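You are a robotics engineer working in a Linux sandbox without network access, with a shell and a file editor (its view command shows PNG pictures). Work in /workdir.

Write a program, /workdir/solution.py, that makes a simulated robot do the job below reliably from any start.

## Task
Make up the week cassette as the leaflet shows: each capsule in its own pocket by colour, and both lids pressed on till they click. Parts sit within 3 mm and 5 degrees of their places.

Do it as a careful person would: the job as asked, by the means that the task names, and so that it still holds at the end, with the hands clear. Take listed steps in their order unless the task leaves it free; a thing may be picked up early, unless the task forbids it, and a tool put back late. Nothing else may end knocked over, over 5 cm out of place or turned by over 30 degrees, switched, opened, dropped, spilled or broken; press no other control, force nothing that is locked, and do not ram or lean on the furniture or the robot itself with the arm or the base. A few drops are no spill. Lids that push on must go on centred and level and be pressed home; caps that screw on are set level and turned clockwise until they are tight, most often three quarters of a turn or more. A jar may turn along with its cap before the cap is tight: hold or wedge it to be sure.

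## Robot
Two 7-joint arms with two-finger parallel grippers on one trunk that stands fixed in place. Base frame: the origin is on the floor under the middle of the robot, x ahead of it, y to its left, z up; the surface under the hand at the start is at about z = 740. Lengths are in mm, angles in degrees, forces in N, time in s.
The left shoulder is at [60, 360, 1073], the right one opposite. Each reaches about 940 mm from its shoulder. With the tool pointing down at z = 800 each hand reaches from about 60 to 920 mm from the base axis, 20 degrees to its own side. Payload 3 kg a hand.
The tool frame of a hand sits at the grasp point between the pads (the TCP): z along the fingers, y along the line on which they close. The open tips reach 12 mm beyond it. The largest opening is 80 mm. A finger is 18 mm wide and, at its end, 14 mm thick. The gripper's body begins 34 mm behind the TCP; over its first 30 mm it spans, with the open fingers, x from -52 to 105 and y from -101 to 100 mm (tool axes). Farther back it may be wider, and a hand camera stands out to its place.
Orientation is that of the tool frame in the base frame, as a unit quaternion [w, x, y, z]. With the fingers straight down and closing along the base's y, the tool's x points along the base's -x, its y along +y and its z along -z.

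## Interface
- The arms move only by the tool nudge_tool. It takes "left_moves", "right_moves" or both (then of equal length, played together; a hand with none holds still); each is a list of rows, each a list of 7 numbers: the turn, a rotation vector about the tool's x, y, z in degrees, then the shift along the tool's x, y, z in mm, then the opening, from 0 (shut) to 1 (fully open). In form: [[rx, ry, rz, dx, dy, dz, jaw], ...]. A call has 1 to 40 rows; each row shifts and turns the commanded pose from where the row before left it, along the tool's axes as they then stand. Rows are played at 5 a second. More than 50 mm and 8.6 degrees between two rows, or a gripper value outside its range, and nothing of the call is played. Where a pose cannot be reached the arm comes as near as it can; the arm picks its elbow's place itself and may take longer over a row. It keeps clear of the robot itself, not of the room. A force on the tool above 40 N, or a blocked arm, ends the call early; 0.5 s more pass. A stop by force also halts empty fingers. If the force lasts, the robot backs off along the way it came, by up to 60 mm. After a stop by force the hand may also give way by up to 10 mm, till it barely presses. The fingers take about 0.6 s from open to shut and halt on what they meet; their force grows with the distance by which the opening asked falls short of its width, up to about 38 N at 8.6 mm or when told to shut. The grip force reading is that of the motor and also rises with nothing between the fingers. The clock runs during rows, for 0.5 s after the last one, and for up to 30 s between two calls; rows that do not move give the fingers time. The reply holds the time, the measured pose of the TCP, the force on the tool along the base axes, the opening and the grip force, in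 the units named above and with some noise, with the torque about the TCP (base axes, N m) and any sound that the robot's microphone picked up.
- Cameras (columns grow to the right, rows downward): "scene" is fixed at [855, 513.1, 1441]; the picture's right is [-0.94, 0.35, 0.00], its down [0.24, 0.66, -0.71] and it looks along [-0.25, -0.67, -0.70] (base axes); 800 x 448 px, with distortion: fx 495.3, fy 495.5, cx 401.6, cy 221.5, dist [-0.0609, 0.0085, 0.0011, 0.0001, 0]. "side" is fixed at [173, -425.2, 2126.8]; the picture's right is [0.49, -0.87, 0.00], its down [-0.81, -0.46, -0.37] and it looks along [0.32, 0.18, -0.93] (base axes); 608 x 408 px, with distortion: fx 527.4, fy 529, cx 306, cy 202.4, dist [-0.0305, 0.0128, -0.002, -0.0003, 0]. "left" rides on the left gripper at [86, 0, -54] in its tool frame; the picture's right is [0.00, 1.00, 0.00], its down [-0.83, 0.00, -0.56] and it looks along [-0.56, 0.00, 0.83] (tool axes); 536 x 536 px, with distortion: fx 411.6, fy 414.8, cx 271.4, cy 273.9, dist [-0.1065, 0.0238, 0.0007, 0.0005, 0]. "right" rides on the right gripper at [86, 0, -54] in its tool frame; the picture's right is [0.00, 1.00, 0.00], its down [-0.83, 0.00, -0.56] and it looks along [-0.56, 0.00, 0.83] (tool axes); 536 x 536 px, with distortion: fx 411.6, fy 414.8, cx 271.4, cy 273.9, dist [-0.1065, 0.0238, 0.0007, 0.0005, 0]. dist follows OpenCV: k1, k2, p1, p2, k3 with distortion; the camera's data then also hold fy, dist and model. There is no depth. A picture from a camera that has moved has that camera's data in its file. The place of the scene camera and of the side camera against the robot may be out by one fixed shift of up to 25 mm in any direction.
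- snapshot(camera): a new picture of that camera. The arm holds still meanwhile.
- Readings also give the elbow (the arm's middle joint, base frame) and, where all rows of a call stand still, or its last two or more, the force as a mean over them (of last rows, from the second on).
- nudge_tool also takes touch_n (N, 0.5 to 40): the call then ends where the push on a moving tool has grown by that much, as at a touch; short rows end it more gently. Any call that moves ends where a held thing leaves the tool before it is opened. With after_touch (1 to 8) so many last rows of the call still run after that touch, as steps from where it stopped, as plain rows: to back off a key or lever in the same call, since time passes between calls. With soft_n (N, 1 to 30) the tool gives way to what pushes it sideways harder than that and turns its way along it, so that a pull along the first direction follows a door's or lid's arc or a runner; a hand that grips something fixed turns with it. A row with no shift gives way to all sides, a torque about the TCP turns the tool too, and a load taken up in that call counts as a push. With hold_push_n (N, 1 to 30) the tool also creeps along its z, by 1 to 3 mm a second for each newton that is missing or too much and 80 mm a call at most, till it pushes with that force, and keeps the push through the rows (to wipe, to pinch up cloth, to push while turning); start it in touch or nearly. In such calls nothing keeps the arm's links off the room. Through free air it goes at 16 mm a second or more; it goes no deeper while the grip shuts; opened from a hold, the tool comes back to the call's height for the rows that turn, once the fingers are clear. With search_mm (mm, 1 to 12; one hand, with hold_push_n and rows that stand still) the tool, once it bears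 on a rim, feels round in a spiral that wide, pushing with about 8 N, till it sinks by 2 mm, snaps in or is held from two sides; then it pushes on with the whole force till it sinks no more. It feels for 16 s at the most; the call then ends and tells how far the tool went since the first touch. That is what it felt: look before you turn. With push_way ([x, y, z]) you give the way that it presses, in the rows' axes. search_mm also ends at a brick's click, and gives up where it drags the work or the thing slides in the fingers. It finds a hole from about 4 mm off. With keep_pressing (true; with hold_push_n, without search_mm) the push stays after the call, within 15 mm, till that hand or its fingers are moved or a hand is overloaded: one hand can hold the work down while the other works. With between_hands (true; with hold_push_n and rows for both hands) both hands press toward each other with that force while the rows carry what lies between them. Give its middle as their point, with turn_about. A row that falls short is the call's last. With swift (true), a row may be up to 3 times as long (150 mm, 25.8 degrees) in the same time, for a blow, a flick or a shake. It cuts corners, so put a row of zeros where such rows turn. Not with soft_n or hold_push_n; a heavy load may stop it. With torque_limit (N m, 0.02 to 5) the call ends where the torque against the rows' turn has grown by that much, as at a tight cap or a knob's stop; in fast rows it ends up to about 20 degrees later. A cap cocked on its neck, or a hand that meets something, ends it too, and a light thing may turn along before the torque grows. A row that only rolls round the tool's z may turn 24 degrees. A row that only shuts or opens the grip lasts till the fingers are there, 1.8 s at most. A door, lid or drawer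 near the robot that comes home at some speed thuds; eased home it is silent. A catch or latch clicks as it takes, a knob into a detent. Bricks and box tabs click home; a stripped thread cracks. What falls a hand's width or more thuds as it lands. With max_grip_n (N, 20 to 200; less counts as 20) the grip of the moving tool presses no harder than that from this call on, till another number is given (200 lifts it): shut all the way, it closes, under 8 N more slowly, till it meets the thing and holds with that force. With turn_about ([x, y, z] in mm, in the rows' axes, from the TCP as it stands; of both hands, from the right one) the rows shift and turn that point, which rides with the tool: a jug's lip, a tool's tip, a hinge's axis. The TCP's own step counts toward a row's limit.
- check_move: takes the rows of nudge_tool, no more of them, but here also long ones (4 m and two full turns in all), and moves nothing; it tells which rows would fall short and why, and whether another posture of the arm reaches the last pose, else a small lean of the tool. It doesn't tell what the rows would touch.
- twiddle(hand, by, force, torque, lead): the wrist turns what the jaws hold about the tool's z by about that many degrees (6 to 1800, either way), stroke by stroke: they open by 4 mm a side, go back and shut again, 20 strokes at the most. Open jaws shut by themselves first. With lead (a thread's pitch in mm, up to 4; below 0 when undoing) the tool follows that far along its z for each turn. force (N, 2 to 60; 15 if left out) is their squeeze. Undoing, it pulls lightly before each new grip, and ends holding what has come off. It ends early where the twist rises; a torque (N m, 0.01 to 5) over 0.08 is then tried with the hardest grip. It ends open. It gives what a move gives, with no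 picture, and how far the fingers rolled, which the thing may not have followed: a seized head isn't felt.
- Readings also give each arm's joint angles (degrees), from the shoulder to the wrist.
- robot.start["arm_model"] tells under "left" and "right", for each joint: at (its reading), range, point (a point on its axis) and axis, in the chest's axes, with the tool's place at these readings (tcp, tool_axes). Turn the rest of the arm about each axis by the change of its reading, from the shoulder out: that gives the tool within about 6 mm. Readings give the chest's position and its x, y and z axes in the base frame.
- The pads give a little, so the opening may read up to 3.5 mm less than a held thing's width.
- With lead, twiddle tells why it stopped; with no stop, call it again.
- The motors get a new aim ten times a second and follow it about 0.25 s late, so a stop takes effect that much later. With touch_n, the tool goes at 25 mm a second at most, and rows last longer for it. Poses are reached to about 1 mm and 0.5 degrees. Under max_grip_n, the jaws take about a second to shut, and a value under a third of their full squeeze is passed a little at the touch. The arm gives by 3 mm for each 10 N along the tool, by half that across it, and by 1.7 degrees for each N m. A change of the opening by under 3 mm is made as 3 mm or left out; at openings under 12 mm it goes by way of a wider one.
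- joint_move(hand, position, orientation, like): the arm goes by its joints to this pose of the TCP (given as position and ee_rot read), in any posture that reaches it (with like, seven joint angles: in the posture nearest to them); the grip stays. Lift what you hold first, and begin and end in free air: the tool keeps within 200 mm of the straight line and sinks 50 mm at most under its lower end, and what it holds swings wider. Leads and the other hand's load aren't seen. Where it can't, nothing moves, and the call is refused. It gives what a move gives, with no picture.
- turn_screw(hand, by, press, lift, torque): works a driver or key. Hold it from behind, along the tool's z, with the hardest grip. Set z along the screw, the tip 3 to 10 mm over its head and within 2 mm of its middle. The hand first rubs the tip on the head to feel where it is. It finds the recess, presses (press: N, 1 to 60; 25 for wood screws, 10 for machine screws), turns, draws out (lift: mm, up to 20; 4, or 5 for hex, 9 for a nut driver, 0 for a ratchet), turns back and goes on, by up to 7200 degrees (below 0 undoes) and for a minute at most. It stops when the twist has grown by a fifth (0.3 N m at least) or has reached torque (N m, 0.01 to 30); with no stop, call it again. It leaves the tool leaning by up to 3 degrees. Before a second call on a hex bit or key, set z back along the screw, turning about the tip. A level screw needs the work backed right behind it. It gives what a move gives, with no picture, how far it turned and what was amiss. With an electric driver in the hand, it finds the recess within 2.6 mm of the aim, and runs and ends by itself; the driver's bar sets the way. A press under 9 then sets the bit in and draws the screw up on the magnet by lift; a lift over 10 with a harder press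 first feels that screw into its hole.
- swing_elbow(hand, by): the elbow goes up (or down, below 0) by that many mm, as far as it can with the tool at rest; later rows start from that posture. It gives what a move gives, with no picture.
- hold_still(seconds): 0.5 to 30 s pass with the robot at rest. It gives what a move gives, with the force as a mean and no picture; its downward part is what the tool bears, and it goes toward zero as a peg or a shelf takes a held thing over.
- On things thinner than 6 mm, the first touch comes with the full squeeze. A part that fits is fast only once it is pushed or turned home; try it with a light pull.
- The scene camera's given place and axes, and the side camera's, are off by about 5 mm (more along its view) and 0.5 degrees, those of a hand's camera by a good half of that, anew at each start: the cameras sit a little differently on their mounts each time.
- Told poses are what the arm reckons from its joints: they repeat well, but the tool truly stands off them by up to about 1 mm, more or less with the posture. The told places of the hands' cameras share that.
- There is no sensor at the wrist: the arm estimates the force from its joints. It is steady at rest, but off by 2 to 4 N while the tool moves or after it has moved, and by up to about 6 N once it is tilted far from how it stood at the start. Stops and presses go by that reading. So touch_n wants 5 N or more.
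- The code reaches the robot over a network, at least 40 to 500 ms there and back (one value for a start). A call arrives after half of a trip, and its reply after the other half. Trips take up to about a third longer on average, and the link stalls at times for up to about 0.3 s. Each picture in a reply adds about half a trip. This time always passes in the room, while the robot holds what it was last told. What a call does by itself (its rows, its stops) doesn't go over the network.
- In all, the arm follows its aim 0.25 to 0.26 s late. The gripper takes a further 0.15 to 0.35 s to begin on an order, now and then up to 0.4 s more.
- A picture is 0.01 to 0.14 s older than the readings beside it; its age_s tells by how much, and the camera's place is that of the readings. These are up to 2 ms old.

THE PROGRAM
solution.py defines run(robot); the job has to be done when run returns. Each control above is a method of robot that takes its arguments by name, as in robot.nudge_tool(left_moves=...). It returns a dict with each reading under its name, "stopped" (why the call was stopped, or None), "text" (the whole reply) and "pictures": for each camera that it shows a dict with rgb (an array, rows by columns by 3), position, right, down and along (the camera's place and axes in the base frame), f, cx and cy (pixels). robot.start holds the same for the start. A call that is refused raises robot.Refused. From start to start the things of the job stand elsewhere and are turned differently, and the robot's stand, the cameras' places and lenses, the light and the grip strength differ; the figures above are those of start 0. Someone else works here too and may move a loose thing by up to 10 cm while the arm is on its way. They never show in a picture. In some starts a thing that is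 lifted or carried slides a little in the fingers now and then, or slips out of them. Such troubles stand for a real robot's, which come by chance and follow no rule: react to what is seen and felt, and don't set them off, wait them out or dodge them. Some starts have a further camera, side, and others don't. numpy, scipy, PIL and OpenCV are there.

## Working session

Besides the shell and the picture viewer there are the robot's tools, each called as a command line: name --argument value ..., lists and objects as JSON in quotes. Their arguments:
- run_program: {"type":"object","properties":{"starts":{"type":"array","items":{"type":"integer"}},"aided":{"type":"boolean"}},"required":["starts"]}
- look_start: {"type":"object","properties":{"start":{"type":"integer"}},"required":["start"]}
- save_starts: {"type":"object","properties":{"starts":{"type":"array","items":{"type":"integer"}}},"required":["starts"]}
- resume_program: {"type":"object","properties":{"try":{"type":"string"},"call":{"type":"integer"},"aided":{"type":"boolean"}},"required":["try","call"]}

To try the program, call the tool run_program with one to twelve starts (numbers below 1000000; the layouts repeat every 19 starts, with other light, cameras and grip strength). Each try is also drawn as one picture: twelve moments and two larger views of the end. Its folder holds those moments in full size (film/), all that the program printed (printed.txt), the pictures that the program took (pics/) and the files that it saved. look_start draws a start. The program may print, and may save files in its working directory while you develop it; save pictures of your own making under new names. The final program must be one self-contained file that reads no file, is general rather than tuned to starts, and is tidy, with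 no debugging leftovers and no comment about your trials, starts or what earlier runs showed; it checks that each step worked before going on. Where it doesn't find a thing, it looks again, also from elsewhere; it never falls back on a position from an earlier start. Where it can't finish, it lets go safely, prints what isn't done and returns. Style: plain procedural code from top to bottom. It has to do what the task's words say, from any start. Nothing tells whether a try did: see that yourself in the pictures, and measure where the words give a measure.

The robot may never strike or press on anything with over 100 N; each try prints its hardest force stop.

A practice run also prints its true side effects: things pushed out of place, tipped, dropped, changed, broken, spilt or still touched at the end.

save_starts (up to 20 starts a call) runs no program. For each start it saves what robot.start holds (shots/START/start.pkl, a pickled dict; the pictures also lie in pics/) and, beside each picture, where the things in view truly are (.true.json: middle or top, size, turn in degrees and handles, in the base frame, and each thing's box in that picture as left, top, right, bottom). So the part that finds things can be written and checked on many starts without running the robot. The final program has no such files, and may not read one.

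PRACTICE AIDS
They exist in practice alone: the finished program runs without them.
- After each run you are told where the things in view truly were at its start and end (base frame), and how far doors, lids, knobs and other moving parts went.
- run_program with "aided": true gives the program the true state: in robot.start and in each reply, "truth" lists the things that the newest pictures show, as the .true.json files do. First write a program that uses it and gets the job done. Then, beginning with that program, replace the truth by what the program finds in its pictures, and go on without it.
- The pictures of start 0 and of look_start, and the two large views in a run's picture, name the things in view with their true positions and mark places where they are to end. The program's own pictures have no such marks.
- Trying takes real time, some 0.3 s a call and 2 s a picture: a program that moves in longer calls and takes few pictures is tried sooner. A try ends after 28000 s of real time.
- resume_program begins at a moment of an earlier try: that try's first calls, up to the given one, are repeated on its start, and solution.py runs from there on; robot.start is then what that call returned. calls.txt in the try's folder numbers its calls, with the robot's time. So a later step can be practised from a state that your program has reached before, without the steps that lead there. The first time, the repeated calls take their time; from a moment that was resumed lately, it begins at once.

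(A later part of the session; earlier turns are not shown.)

```bash
cd /workdir; cat src/f_arms.py src/g_survey.py
```

```text
# ---------------------------------------------------------------- arms

def hand_pose(work, hand):
    w, x, y, z = work["reading"][hand + "_ee_rot"]
    frame = pose(work["reading"][hand + "_position"])
    frame[:3, :3] = Rotation.from_quat([x, y, z, w]).as_matrix()
    return frame @ TOOL_AXES


def grip_width(work, hand):
    return work["reading"][hand + "_width"]


def outward(work, hand, frame):
    """The level direction from an arm's shoulder to a place."""
    return unit((frame[:3, 3] - work["shoulder"][hand]) * (1, 1, 0))


def easy_yaw(work, hand, frame):
    """The hand's yaw at which its wrist stands in the middle of its range."""
    x, y, _ = outward(work, hand, frame)
    return np.degrees(np.arctan2(y, x)) - 45 * SIDES[hand]


def sheet_gap(work, frame):
    """How far a hand at this pose keeps from the leaflet."""
    if work["sheet"] is None:
        return np.inf
    hull = carry(inverse(work["sheet"]) @ frame, HAND_HULL)
    return np.min(np.maximum(hull[:, 2], np.abs(hull[:, 0]) - SHEET[0] - 20))


def strain(work, hand, frame):
    """How awkward a pose is for an arm: 0 when easy, infinite when out of reach or too near the leaflet."""
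    wrist = frame[:3, 3] + 207 * frame[:3, 2] - 88 * outward(work, hand, frame)
    stretch = np.linalg.norm(wrist - work["shoulder"][hand])
    twist = abs(wrap(yaw_of(frame) - easy_yaw(work, hand, frame)))
    room = sheet_gap(work, frame)
    if stretch > 712 or room < 8:
        return np.inf
    return (max(0, stretch - 685) / 8 + twist / 200 + max(0, twist - 140) ** 2 / 30 + max(0, 25 - room) / 6
            + np.linalg.norm(lean_of(frame)) / 4)


def leanings(work, hand, frame):
    """Ways to tip the fingers outward, which adds reach and takes the hand back from the leaflet."""
    return [angle * np.cross(outward(work, hand, frame), UP)[:2] for angle in (0, 6, 12, 20)]


def play(work, hand, rows, **options):
    """Play rows of turn and shift, with the fingers as they were last told.  Returns why it stopped, or None."""
    rows = [[*map(float, row), work["opening"][hand] / 80] for row in rows]
    if SLIP(work, hand, rows): return work["reading"]["stopped"] or "slip"  #DBG
    for first in range(0, len(rows), 40):
        work["reading"] = work["robot"].nudge_tool(**{hand + "_moves": rows[first:first + 40]}, **options)
        work["heard"] += work["reading"].get("heard") or ""
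        if work["reading"].get("heard"): LOG('heard', work["reading"]["heard"])  #DBG
        if work["reading"]["stopped"]:
            LOG('stopped', hand, work["reading"]["stopped"].replace("the force on the tool changed by as much as was asked; the commanded pose now lies on the row's line, as far along as the tool got", "touch")[8:], PS(hand_pose(work, hand)))  #DBG
            break
    return work["reading"]["stopped"]


def row_between(first, second):
    step = inverse(first @ TOOL_AXES) @ second @ TOOL_AXES
    return [*Rotation.from_matrix(step[:3, :3]).as_rotvec(degrees=True), *step[:3, 3]]


def move(work, hand, *goals, step=35.0):
    """Go through the poses in straight lines, turning the way that the wrist allows and keeping off the leaflet."""
    here = last = hand_pose(work, hand)
    expected = easy_yaw(work, hand, here) + SIDES[hand] * (work["reading"][hand + "_joint angles"][6] + 45)
    yaw = expected + wrap(yaw_of(here) - expected)
    rows = []
    for goal in goals:
        turn, tip = wrap(yaw_of(goal) - yaw), lean_of(goal) - lean_of(here)
        if abs(turn) > 15:
            turn = easy_yaw(work, hand, goal) + wrap(yaw_of(goal) - easy_yaw(work, hand, goal)) - yaw
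        shift = goal[:3, 3] - here[:3, 3]
        count = int(max(np.linalg.norm(shift) / step, (abs(turn) + np.linalg.norm(tip)) / 8)) + 1
        for part in np.arange(1, count + 1) / count:
            frame = pose(here[:3, 3] + part * shift, yaw + part * turn, lean_of(here) + part * tip)
            if sheet_gap(work, frame) < 7:
                frame = shifted(frame, (7 - sheet_gap(work, frame)) * work["sheet"][:3, 2])
            pieces = int(gap(last, frame)[0] / 48) + 1
            rows += [np.divide(row_between(last, frame), pieces)] * pieces
            last = frame
        rows.append([0] * 6)
        here, yaw = goal, yaw + turn
    stopped = play(work, hand, rows)
    if gap(hand_pose(work, hand), goals[-1])[0] > 4: LOG('off goal', hand, PS(goals[-1]), PS(hand_pose(work, hand)), work["reading"][hand + "_joint angles"])  #DBG
    return not stopped


def settle(work, hand, goal, within):
    """Correct the hand's pose till it is within so many mm of the goal.  Tells whether it came near."""
    for _ in range(4):
        distance, angle = gap(hand_pose(work, hand), goal)
        if distance < within and angle < 0.6 * within:
            return True
        if not move(work, hand, goal):
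            return False
    distance, angle = gap(hand_pose(work, hand), goal)
    LOG('settle', round(distance, 2), round(angle, 2))  #DBG
    return distance < within + 1.5 and angle < within + 0.5


def raised(frame, height):
    return shifted(frame, height * UP)


def rise(work, hand, z):
    """Go straight up to that height, if the hand is lower."""
    here = hand_pose(work, hand)
    return here[2, 3] > z - 2 or move(work, hand, raised(here, z - here[2, 3]), step=15.0)


def is_contorted(work, hand):
    return abs(work["reading"][hand + "_joint angles"][2]) > 45


def travel(work, hand, goal):
    """Take an empty hand to a pose by way of a height at which it passes over everything."""
    if work["busy"] not in (hand, None):
        park(work, work["busy"])
    if is_contorted(work, hand):
        park(work, hand)
    work["busy"] = hand
    rise(work, hand, TABLE + 70)
    if goal[2, 3] < TABLE + 70:
        return move(work, hand, raised(goal, TABLE + 70 - goal[2, 3]), goal)
    return move(work, hand, goal)


def park(work, hand):
    """Take an arm out of the way, and there back to its usual posture if it has drifted from that."""
    place = (540, 520 * SIDES[hand], TABLE + 210)
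    rise(work, hand, TABLE + 130)
    move(work, hand, pose(place))
    work["busy"] = None
    if is_contorted(work, hand):
        LOG('CONTORTED', work["reading"][hand + "_joint angles"])  #DBG
        like = [angle * SIDES[hand] ** (joint + 1) for joint, angle in enumerate(RESTING_JOINTS)]
        work["reading"] = work["robot"].joint_move(hand=hand, position=list(place), orientation=[0, 0, 1, 0], like=like)
        LOG('now', work["reading"][hand + "_joint angles"], work["reading"]["stopped"])  #DBG


def lower(work, hand, depth, careful, force=8):
    """Go down by depth, the last part of it slowly, and stop at a touch.  Tells whether there was one."""
    down = (hand_pose(work, hand) @ TOOL_AXES)[:3, :3].T @ -UP
    rows = []
    for length, step in ((depth - careful, 4.0), (min(depth, careful), 1.3)):
        count = int(np.ceil(max(length, 0) / step))
        rows += [[0, 0, 0, *(down * length / max(count, 1))]] * count
    return bool(rows) and bool(play(work, hand, rows, touch_n=force))


def feel_down(work, hand, seat, near, force):
    """Lower a held part to where the hand is at the seat pose; where it catches, shift it a little and go on."""
    for x, y in ((0, 0), (1.8, 0), (-3.6, 0), (1.8, 1.3), (0, -2.6)):
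        if x or y:
            play(work, hand, [[0, 0, 0, x, y, 0]])
        lower(work, hand, hand_pose(work, hand)[2, 3] - seat[2, 3] + 3, 15, force)
        LOG('lowered', PS(inverse(seat) @ hand_pose(work, hand)), work["reading"][hand + "_force"], work["reading"].get("heard"))  #DBG
        if hand_pose(work, hand)[2, 3] < seat[2, 3] + near:
            return True
    return False


def set_fingers(work, hand, opening):
    work["opening"][hand] = opening
    play(work, hand, [[0] * 6] * 3, max_grip_n=GRIP_FORCE)
    return grip_width(work, hand)


def look(work, hand, picture=None):
    """A view from a hand's camera, of a new picture unless one is given."""
    picture = picture or work["robot"].snapshot(camera=hand)["pictures"][hand]
    view = make_view(picture, camera_pose(picture) @ inverse(work["told"][hand]), work["mount"][hand], work["gain"][hand])
    KEEP(work, hand, picture, view)  #DBG
    return dict(hiding_fingers(view, grip_width(work, hand)), whole=view["free"])


# ---------------------------------------------------------------- keeping track of the things

def area_around(point, half):
    return (max(point[0] - half, WORK_AREA[0] - 60), point[0] + half, point[1] - half, point[1] + half)


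def overhead(work, hand, point, height, yaw=0.0):
    """A pose from which the camera looks steeply down on a point, drawn in to where the arm reaches."""
    frame = pose((point[0], point[1], TABLE + height), yaw) @ pose(lean=(0, 15))
    for _ in range(60):
        if strain(work, hand, frame) < 8:
            break
        frame = shifted(frame, -10 * outward(work, hand, frame))
    return frame


def look_around(work, hand, point, round_number):
    """Three views of the surroundings of a point; later rounds look from other sides."""
    views = []
    yaw = (0, -50, 50)[round_number % 3]
    for offset in ((-60, 90), (-60, -90), (60, 0)):
        travel(work, hand, overhead(work, hand, carry(pose(point, yaw), (*offset, 0)), 225, yaw))
        views.append(look(work, hand))
    return views


def survey(work, round_number):
    """Views of the whole table; the first ones also tell how each camera sits on its hand."""
    views = []
    shift, yaw = ((0, 0), (35, -25), (-35, 25))[round_number % 3]
    for hand, places in (("left", ((450, 260), (680, 280), (640, 120))),
                         ("right", ((450, -560), (680, -560), (680, -290), (680, -20), (450, -20), (450, -290)))):
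        pictures, mounts = [], []
        work["opening"][hand] = 80
        for x, y in places:
            travel(work, hand, overhead(work, hand, (x, y + shift), 225, yaw))
            play(work, hand, [[0] * 6])
            pictures.append(work["robot"].snapshot(camera=hand)["pictures"][hand])
            mounts.append(inverse(hand_pose(work, hand)) @ camera_pose(pictures[-1]))
        if hand not in work["mount"]:
            told = pose(np.mean([mount[:3, 3] for mount in mounts], axis=0))
            told[:3, :3] = Rotation.from_matrix([mount[:3, :3] for mount in mounts]).mean().as_matrix()
            mount, share = find_mount(pictures, told, grip_width(work, hand))
            LOG('mount', hand, (mount - told)[:3, 3], share)  #DBG
            if share < 0.7:
                continue
            work["told"][hand], work["mount"][hand] = told, mount
            work["gain"][hand] = find_gain(pictures, mount, grip_width(work, hand))
        views += [look(work, hand, picture) for picture in pictures]
    return views


def read_leaflet(work):
    for middle in (-170, -280, -60):
        views = []
        for y in (middle + 60, middle - 60):
            travel(work, "right", pose((690, y, TABLE + 250), lean=(0, -20)))
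            views.append(look(work, "right"))
        sheet = find_sheet(*views)
        found = None if sheet is None else read_drawing(views, sheet)
        if found:
            work["sheet"], work["plan"] = found
            LOG('leaflet', work["sheet"][:2, 3], work["plan"])  #DBG
            return True
    return False


def footprints(work, lids=True):
    """Pose and half size of the cassette and of the loose strips and lids."""
    things = [(strip, (STRIP[0] + 8, STRIP[1])) for strip in work["strips"].values()]
    things += [(lid, LID) for lid in work["lids"] if lids]
    return things + ([] if work["cassette"] is None else [(work["cassette"], CASSETTE)])


def note_parts(work, views, area):
    """Take note of the cassette, the mat and the loose strips and lids that these views show."""
    for key, found in (("cassette", find_cassette(views, area, work["seated"])), ("mat", find_mat(views, area))):
        if found is not None:
            work[key] = found
    if len(work["seated"]) < len(ROWS):
        work["strips"].update({name: strip for name, strip in find_strips(views, area).items()
                               if name not in work["seated"]})
    if len(work["closed"]) < len(ROWS):
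        lids = find_lids(views, area, footprints(work, lids=False))
        lids += [old for old in work["lids"] if all(box_distance(lid, LID, old[:3, 3]) > 10 for lid in lids)]
        work["lids"] = lids[:len(ROWS) - len(work["closed"])]
    LOG('parts', PS(work["cassette"]), 'mat', PS(work["mat"]), *[k[0] + PS(s) for k, s in work["strips"].items()], *map(PS, work["lids"]))  #DBG


def floor_under(work, point):
    on_mat = work["mat"] is not None and box_distance(work["mat"], MAT, point) < 0
    return TABLE + MAT_FLOOR * on_mat


def is_gone(view, capsule):
    """Whether a view shows a capsule's place clearly, and no capsule there."""
    point = capsule["pose"][:3, 3]
    ring = point + rectangle(0, 0, 0, 18, 18, 4, 8.0)[:, :3]
    if unit(view["camera"][:3, 3] - point)[2] < 0.77 or not is_free(view, project(view, ring)).all():
        return False
    return fit_outline([view], capsule_outline, capsule["pose"], (3, 3, 0.1, 0.01, 0.1, 8), (5, 3, 1.5))[1] < 0.7


def note_capsules(work, views):
    """Bring the list of loose capsules up to date with what these views show."""
    seen = []
    for view in views:
        eye = view["camera"][:3, 3]
        middle = eye + view["camera"][:3, 2] * (TABLE - eye[2]) / view["camera"][2, 2]
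        area = area_around(middle, 0.85 * (eye[2] - TABLE))
        for capsule in find_capsules(view, area, TABLE + 7):
            place = capsule["pose"][:3, 3]
            printed = work["sheet"] is not None and carry(inverse(work["sheet"]), place)[2] < 5
            if not printed and all(box_distance(frame, half, place) > 2 for frame, half in footprints(work)):
                place += (place - eye) * (floor_under(work, place) + CAPSULE_RADIUS - place[2]) / (place[2] - eye[2])
                seen.append((np.linalg.norm(place - eye), capsule))
    older = [old for old in work["capsules"] if not any(is_gone(view, old) for view in views)]
    work["capsules"] = apart([capsule for _, capsule in sorted(seen, key=lambda pair: pair[0])] + older)


def track_cassette(work, views):
    """Refit the cassette where it was last seen.  False if these views don't show it there."""
    def outline(eye):
        return cassette_outline(eye, work["seated"])

    frame, share, shown = fit_outline(views, outline, work["cassette"], (3, 3, 0.7, 0.2, 0.2, 2), (4, 2, 1.2, 1))
    LOG('cassette', PS(frame), round(share, 2), round(shown, 2), TRUE(work, 'cassette', frame))  #DBG
    if share < 0.55 or shown < 0.1:
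        return False
    work["cassette"] = pose(frame[:3, 3], yaw_of(frame))
    return True


def find_cassette_again(work, hand, held=None):
    """Look for the cassette around its last place; held: the corners of what the hand holds, in its frame."""
    for round_number in range(3):
        views = look_around(work, hand, work["cassette"][:3, 3], round_number)
        if held is not None:
            views = [hiding(view, carry(view["hand"], held)) for view in views]
        frame = find_cassette(views, area_around(work["cassette"][:3, 3], 280), work["seated"])
        LOG('cassette again', PS(frame))  #DBG
        if frame is not None:
            work["cassette"] = pose(frame[:3, 3], yaw_of(frame))
            return True
    return False


def take_stock(work, round_number):
    """Survey the table.  Tells whether all that is still needed was seen."""
    views = survey(work, round_number)
    if len(work["mount"]) < len(SIDES):
        return False
    if work["plan"] is None and not read_leaflet(work):
        return False
    note_parts(work, views, WORK_AREA)
    note_capsules(work, views)
    LOG('capsules', *[c["colour"][0:3] + str(c["pose"][:2, 3].round().astype(int)) for c in work["capsules"]])  #DBG
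    wanted = [colour for name in ROWS for index, colour in enumerate(work["plan"][name])
              if (name, index) not in work["filled"]]
    loose = [capsule["colour"] for capsule in work["capsules"]]
    return (work["cassette"] is not None and work["mat"] is not None
            and len(work["strips"]) + len(work["seated"]) == len(work["lids"]) + len(work["closed"]) == len(ROWS)
            and all(loose.count(colour) >= wanted.count(colour) for colour in wanted))
```

```bash
cd /workdir; cat src/h_parts.py src/j_run.py src/z_debug.py
```

```text
# ---------------------------------------------------------------- strips and lids

def view_part(work, hand, part, outline, yaw):
    """Two close views of a loose strip or lid along the given yaw.  Returns its pose, or None, and the first view."""
    views = []
    for back, height in ((45, 100), (12, 45)):
        travel(work, hand, pose(part[:3, 3], yaw) @ pose((-back, 0, height)))
        views.append(look(work, hand))
        part, share, shown = fit_outline(views, outline, part, (3, 3, 2, 1, 1, 3), (4, 2, 1.2, 1))
        LOG('part', PS(part), round(share, 2), round(shown, 2), TRUE(work, 'strip', part))  #DBG
        if share < 0.6 or shown < 0.4:
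            return None, views[0]
    return part, views[0]


def easiest(work, hand, frame):
    """Of a pose and the same turned by half a turn, the one that suits the arm better."""
    return min((frame, frame @ pose(yaw=180)), key=lambda option: strain(work, hand, raised(option, 15)))


def holds(work, hand, width):
    return work["opening"][hand] == 0 and abs(grip_width(work, hand) - width) < 3


def grasp_part(work, hand, part, grip, width, opening):
    """Close the fingers at the grip pose on a strip or lid of that width.  Returns its pose in the hand, or None."""
    grasp = part @ grip
    set_fingers(work, hand, opening)
    if not move(work, hand, raised(grasp, 22)) or not settle(work, hand, raised(grasp, 22), 0.6):
        return None
    lower(work, hand, hand_pose(work, hand)[2, 3] - grasp[2, 3], 5)
    error = inverse(grasp) @ hand_pose(work, hand)
    LOG('grasp', PS(error))  #DBG
    if error[2, 3] < 3:
        set_fingers(work, hand, 0)
    if not holds(work, hand, width):
        LOG('width', grip_width(work, hand))  #DBG
        set_fingers(work, hand, opening)
        return None
    return inverse(grip @ pose(error[:3, 3] * (1, 0, 1), 0, (0, lean_of(error)[1])))


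def fit_held(view, outline, held):
    """The pose in the hand of the strip or lid that it holds: as before, unless it has clearly slid."""
    views = [from_hand(view)]
    _, before, _ = fit_outline(views, outline, held, (0.05,) * 6, (1, 0.8))
    starts = [pose((x, 0, z), 0, (0, tip)) @ held for tip in (0, 4, -4, 8, -8, 14, -14) for x, z in ((0, 0), (4, -2), (-4, -2))]
    frame, share, _ = best_fit(views, outline, starts[:1] if before > 0.75 else starts, (2, 0.5, 2, 1, 3, 1), (4, 2, 1, 0.8))
    LOG('held', PS(held), round(before, 2), PS(frame), round(share, 2))  #DBG
    return frame if share > max(0.6, before + 0.15) else held


def put_back(work, hand, part, held, opening):
    """Set what the hand still holds down where it was taken from."""
    grasp = part @ inverse(held)
    if grip_width(work, hand) > 3:
        rise(work, hand, TABLE + 65)
        move(work, hand, raised(grasp, max(TABLE + 65 - grasp[2, 3], 10)))
        lower(work, hand, hand_pose(work, hand)[2, 3] - grasp[2, 3] + 1, 10)
    set_fingers(work, hand, opening)
    rise(work, hand, TABLE + 70)


def carry_over(work, hand, name, target, held, height, width, outline, body):
    """Carry a held strip or lid low over the table till it hangs at that height over its place.

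    target is that place in the frame of the cassette, and body the corners of what the held thing hides.
    Returns its pose in the hand and the last view, or None if the thing or the cassette got lost.
    """
    for attempt in range(3):
        views = []
        for aside in (55, 0):
            goal = work["cassette"] @ pose((0, aside * np.sign(ROWS[name]), height)) @ target @ inverse(held)
            if not rise(work, hand, goal[2, 3]) or not move(work, hand, goal @ pose((-15, 0, 0))) or not holds(work, hand, width):
                return None
            view = look(work, hand)
            held = fit_held(view, outline, held)
            views.append(hiding(view, carry(view["hand"] @ held, body)))
        if track_cassette(work, views):
            return held, views[-1]
        if not find_cassette_again(work, hand, carry(held, body)):
            break
    return None


def strip_sits(work, hand, name):
    """Look whether a strip lies down in its bay."""
    seat = work["cassette"] @ seat_of(name)
    travel(work, hand, easiest(work, hand, seat @ pose((0, 0, 76), 90)))
    views = [look(work, hand)]
    work["seated"].add(name)
    if track_cassette(work, views):
        seat = work["cassette"] @ seat_of(name)
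        strip, share, _ = fit_outline(views, strip_outline, seat, (3, 3, 4, 0.05, 3, 2), (4, 2, 1.2, 1))
        distance, angle = gap(seat, strip)
        LOG('sits', PS(inverse(seat) @ strip), round(share, 2))  #DBG
        if share > 0.6 and distance < 2.5 and angle < 1.5 and strip_colour(views, strip) == name:
            return True
    work["seated"].remove(name)
    return False


def lower_strip(work, hand, name, held):
    """Carry the held strip to its bay and lower it in.  Tells whether it went down to the bay's floor."""
    body = grid((-90, 82), (-20.5, 20.5), (0.5, -STRIP_HEIGHT))
    for attempt in range(3):
        arrival = carry_over(work, hand, name, seat_of(name), held, 23, 2 * STRIP[1], strip_outline, body)
        if arrival is None:
            break
        held, _ = arrival
        seat = work["cassette"] @ seat_of(name) @ inverse(held)
        if (move(work, hand, raised(seat, 23), raised(seat, 12)) and settle(work, hand, raised(seat, 12), 0.45)
                and holds(work, hand, 2 * STRIP[1]) and feel_down(work, hand, seat, 2.5, 7)):
            return True
    return False


def plan_strip_grip(work, hand, name, strip):
    """Where on a strip the hand has room for its fingers and gets to the bay with ease, in the strip's frame."""
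    options = []
    for yaw in (0, 180):
        for x in (0, 15, -15, 30, -30, 45, -45):
            grip = pose((x, 0, 4.5), yaw)
            soles = carry(strip @ grip, finger_soles(2 * STRIP[1] + 4, 43))
            lift = np.clip(np.max(ground_height(work, soles, None, 0.7) + 1 - soles[:, 2]), 0, 5)
            cost = strain(work, hand, strip @ grip) + strain(work, hand, work["cassette"] @ seat_of(name) @ grip)
            options.append((min(cost, 100) + abs(x) / 10 + 4 * lift, raised(grip, lift)))
    return min(options, key=lambda option: option[0])[1]


def tip_upright(work, hand, strip):
    """Push a strip that lies on its side over onto its base."""
    x, y, _ = -strip[:3, 2]
    side = pose(strip[:3, 3] + STRIP[1] * UP, np.degrees(np.arctan2(y, x)))
    set_fingers(work, hand, 0)
    travel(work, hand, side @ pose((-16, 0, 40)))
    if not lower(work, hand, 47 - FINGER_TIP, 5):
        play(work, hand, [[0, 0, 0, -2, 0, 0]] * 17, touch_n=12)
    rise(work, hand, TABLE + 90)


def move_strip(work, hand, name, strip):
    """Take a strip from about this pose to its bay.  Tells whether it lies there."""
    if strip[2, 2] < 0.6:
        tip_upright(work, hand, strip)
        return False
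    work["opening"][hand] = 60
    strip = easiest(work, hand, strip)
    strip, view = view_part(work, hand, strip, strip_outline, yaw_of(strip))
    tab = None if strip is None or strip_colour([view], strip) != name else has_tab(view, strip)
    if tab is None:
        return False
    strip = strip if tab else strip @ pose(yaw=180)
    grip = plan_strip_grip(work, hand, name, strip)
    if abs(wrap(yaw_of(strip @ grip) - yaw_of(view["hand"]))) > 90:
        strip, _ = view_part(work, hand, strip, strip_outline, yaw_of(strip @ grip))
    held = None if strip is None else grasp_part(work, hand, strip, grip, 2 * STRIP[1], 43)
    if held is None:
        return False
    if not lower_strip(work, hand, name, held):
        put_back(work, hand, strip, held, 43)
        return False
    set_fingers(work, hand, 43)
    return strip_sits(work, hand, name)


def seat_strip(work, name):
    """Go on till a strip lies in its bay; after each mishap the whole table is looked over anew."""
    for attempt in range(8):
        strip = work["strips"].pop(name, None)
        if strip is not None:
            hand = min(SIDES, key=lambda hand: min(100, strain(work, hand, easiest(work, hand, strip))) + SIDES[hand] * 5)
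            if move_strip(work, hand, name, strip):
                return True
        LOG('MISHAP')  #DBG
        take_stock(work, attempt)
    return False


def press_lid(work, hand, name, held):
    """Set the held lid on its strip and press.  Returns "clicked", "on" if it went on without a click, or None."""
    handle = grid((-18, 18), (-7, 7), (0, HANDLE_HEIGHT))
    target = min((seat_of(name) @ pose((0, 0, LID_SEAT), yaw) for yaw in (0, 180)),
                 key=lambda target: strain(work, hand, work["cassette"] @ target @ inverse(held)))
    outcome = None
    if rise(work, hand, TABLE + 65):
        held = fit_held(look(work, hand), lid_outline, held)
    for attempt in range(3):
        arrival = carry_over(work, hand, name, target, held, 24, 12, lid_outline, handle)
        if arrival is None:
            return None
        held, view = arrival
        strip, share, _ = fit_outline([view], strip_outline, work["cassette"] @ seat_of(name),
                                      (0.7, 0.7, 0.3, 0.1, 0.1, 0.5), (1.2, 1, 0.8))
        LOG('strip under lid', PS(inverse(work["cassette"] @ seat_of(name)) @ strip), round(share, 2))  #DBG
        seat = pose(strip[:3, 3], yaw_of(strip)) @ inverse(seat_of(name)) @ target @ inverse(held)
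        work["heard"] = ""
        on = (move(work, hand, raised(seat, 24), raised(seat, 10)) and settle(work, hand, raised(seat, 10), 0.4)
              and holds(work, hand, 12) and feel_down(work, hand, seat, 3.8, 7))
        outcome = "on" if on else None
        for force in (18, 28, 37) if on else ():
            if not has_clicked(work):
                lower(work, hand, hand_pose(work, hand)[2, 3] - seat[2, 3] + 2 + 0.7 * force, 50, force)
                LOG('pressed', force, PS(inverse(seat) @ hand_pose(work, hand)), work["reading"][hand + "_force"])  #DBG
        if has_clicked(work):
            return "clicked"
    return outcome


def has_clicked(work):
    return "snap" in work["heard"] or "click" in work["heard"]


def move_lid(work, name):
    """Take the handiest loose lid to a strip.  Returns what press_lid does."""
    def cost(option):
        hand, index = option
        lid = work["lids"][index]
        return min(100, strain(work, hand, easiest(work, hand, lid))) + SIDES[hand] * 5 - lid[2, 3] / 2 + lid[0, 3] / 100

    hand, index = min(((hand, index) for hand in SIDES for index in range(len(work["lids"]))), key=cost)
    work["opening"][hand] = 44
    lid = easiest(work, hand, work["lids"].pop(index))
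    lid, _ = view_part(work, hand, lid, lid_outline, yaw_of(lid))
    grip = pose((-np.clip(work["mount"][hand][0, 3] + LID[0] + 4, 0, 6), 0, FINGER_TIP + 2.5))
    held = None if lid is None else grasp_part(work, hand, lid, grip, 12, 24)
    if held is None:
        return None
    outcome = press_lid(work, hand, name, held)
    if outcome:
        set_fingers(work, hand, 24)
        rise(work, hand, TABLE + 90)
    else:
        put_back(work, hand, lid, held, 24)
    return outcome


def close_strip(work, name):
    """Go on till a lid is on a strip.  Tells whether it clicked."""
    for attempt in range(8):
        outcome = move_lid(work, name) if work["lids"] else None
        if outcome:
            work["closed"].add(name)
            return outcome == "clicked"
        LOG('MISHAP')  #DBG
        take_stock(work, attempt)
    return False

# ---------------------------------------------------------------- the job

def make_up(work):
    """Do the leaflet's steps in their order.  Returns what is left undone."""
    for round_number in range(3):
        if take_stock(work, round_number):
            break
    if work["plan"] is None or work["cassette"] is None or work["mat"] is None:
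        return ["anything: the leaflet, the cassette or the mat was not found"]
    for name in ROWS:
        LOG('=== strip', name, work["reading"]["time_s"])  #DBG
        if not seat_strip(work, name):
            return [f"the {name} strip and all steps after it"]
    pockets = [(name, index) for name in ROWS for index in range(len(POCKETS))]
    for name, index in pockets:
        LOG('=== pocket', name, index, work["reading"]["time_s"])  #DBG
        fill_pocket(work, name, index)
    check_pockets(work)
    undone = [f"{name} pocket {index + 1}" for name, index in pockets
              if work["filled"].get((name, index)) != work["plan"][name][index]]
    if undone:
        return undone + ["the lids"]
    LOG('=== lids', work["reading"]["time_s"])  #DBG
    undone = [f"the {name} lid" for name in ROWS if not close_strip(work, name)]
    FINAL(work)  #DBG
    return undone


def run(robot):
    start = robot.start
    chest = np.array(start["chest position"])
    work = {"robot": robot, "reading": start, "busy": None, "opening": dict.fromkeys(SIDES, 80.0),
            "shoulder": {hand: chest + start["arm_model"][hand]["point"][0] for hand in SIDES},
            "told": {}, "mount": {}, "gain": {}, "sheet": None, "plan": None, "cassette": None, "mat": None,
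            "strips": {}, "lids": [], "capsules": [], "misses": [], "heard": "",
            "seated": set(), "filled": {}, "closed": set()}
    HOOK(work)  #DBG
    try:
        park(work, "right")
        undone = make_up(work)
    except robot.Refused as refusal:
        undone = [f"the rest, after a refused move ({refusal})"]
    for hand in SIDES:
        if work["opening"][hand] == 0 and grip_width(work, hand) > 3:
            lower(work, hand, hand_pose(work, hand)[2, 3] - TABLE - FINGER_TIP, 30)
            let_go(work, hand)
        park(work, hand)
    print("Not done: " + ", ".join(undone) if undone else "The cassette is made up and both lids have clicked.")
import pickle  #DBG
np.set_printoptions(suppress=True, precision=2, linewidth=170)  #DBG
DBS = {'n': 0, 'truth': []}  #DBG
def LOG(*a, end='\n'): print(*a, end=end, file=open('log.txt', 'a'))  #DBG
def PS(T): return 'None' if T is None else '(%.1f %.1f %.1f y%.1f l%.1f,%.1f)' % (*T[:3, 3], yaw_of(T), *lean_of(T))  #DBG
def HOOK(work):  #DBG
    robot = work['robot']; snap = robot.snapshot  #DBG
    def snapshot(**k):  #DBG
        r = snap(**k); DBS['truth'] = r.get('truth') or []; return r  #DBG
    import types; work['robot'] = types.SimpleNamespace(snapshot=snapshot, nudge_tool=robot.nudge_tool, Refused=robot.Refused, start=robot.start, joint_move=robot.joint_move)  #DBG
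def TRUE(work, name, T):  #DBG
    c = [t for t in DBS['truth'] if name in t['name']]  #DBG
    if not c: return ''  #DBG
    t = min(c, key=lambda t: np.linalg.norm(np.array(t['centre'][:2]) - T[:2, 3]))  #DBG
    return 'T[%d %d %d y%d t%d]' % (*t['centre'], t['yaw'], t['tilt'])  #DBG
def KEEP(work, hand, picture, view):  #DBG
    DBS['n'] += 1; LOG('   #%d' % DBS['n'], end=' '); DBS['j'] = work['reading'][hand + '_joint angles']  #DBG
    state = {k: work[k] for k in ('cassette', 'mat', 'strips', 'lids', 'seated', 'sheet', 'mount', 'told', 'filled', 'capsules', 'closed', 'opening', 'misses', 'plan', 'gain')}  #DBG
    with open('views.pkl', 'ab') as f: pickle.dump(dict(n=DBS['n'], joints=DBS['j'], hand=hand, H=view['hand'], width=grip_width(work, hand), truth=DBS['truth'], state=state, pic={k: v for k, v in picture.items() if k != 'rgb'}, png=cv2.imencode('.png', np.asarray(picture['rgb']))[1]), f)  #DBG
def REL(work, pocket):  #DBG
    c = [t for t in DBS['truth'] if 'capsule' in t['name'] and np.linalg.norm(np.array(t['centre'][:2]) - pocket[:2, 3]) < 11]; k = [t for t in DBS['truth'] if 'cassette' in t['name']]  #DBG
    if not c or not k: return 'R[]'  #DBG
    p = carry(inverse(pocket), c[0]['centre']); return 'R[%.1f %.1f z%d yaw %d]' % (p[0], p[1], c[0]['centre'][2], wrap(c[0]['yaw'] - k[0]['yaw'] - 90, 180))  #DBG
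def FINAL(work):  #DBG
    for name in ROWS:  #DBG
        seat = work["cassette"] @ seat_of(name); work["opening"]["right"] = 80  #DBG
        travel(work, "right", easiest(work, "right", seat @ pose((0, 0, 76), 90))); v = look(work, "right")  #DBG
        f, share, _ = fit_outline([v], lid_outline, raised(seat, LID_SEAT), (2, 2, 3, 1, 3, 2), (3, 2, 1)); LOG('final lid', name, PS(inverse(seat) @ f), round(share, 2))  #DBG
SLIPS = dict(strip=0, lid=0, capsule=0)  #DBG
def SLIP(work, hand, rows):  #DBG
    w = grip_width(work, hand); kind = 'strip' if 35 < w < 40 else 'lid' if 10.5 < w < 13 else 'capsule' if 7 < w < 10 else None  #DBG
    length = sum(np.linalg.norm(r[3:6]) for r in rows)  #DBG
    rng = DBS.setdefault('rng', np.random.default_rng(int(abs(work['robot'].start['left_position'][0]) * 10)))  #DBG
    if work['opening'][hand] or not kind or length < 35 or rng.random() >= SLIPS[kind] or DBS.get(kind, 0) >= SLIPS.get('most', 2): return False  #DBG
    DBS[kind] = DBS.get(kind, 0) + 1; k = min(int(rng.integers(max(1, len(rows) - 3), len(rows) + 2) if rng.random() < .5 else rng.integers(1, len(rows) + 1)), 36)  #DBG
    rows = (rows + [[0] * 7] * 4)[:k + 3]; rows = [r[:6] + [(w + 6) / 80 if i >= k - 2 else 0] for i, r in enumerate(rows)]  #DBG
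    work['robot'].nudge_tool(**{hand + '_moves': rows}); work['reading'] = work['robot'].nudge_tool(**{hand + '_moves': [[0] * 7] * 3})  #DBG
    LOG('FAKE SLIP', kind, PS(hand_pose(work, hand)), grip_width(work, hand)); return True  #DBG
```

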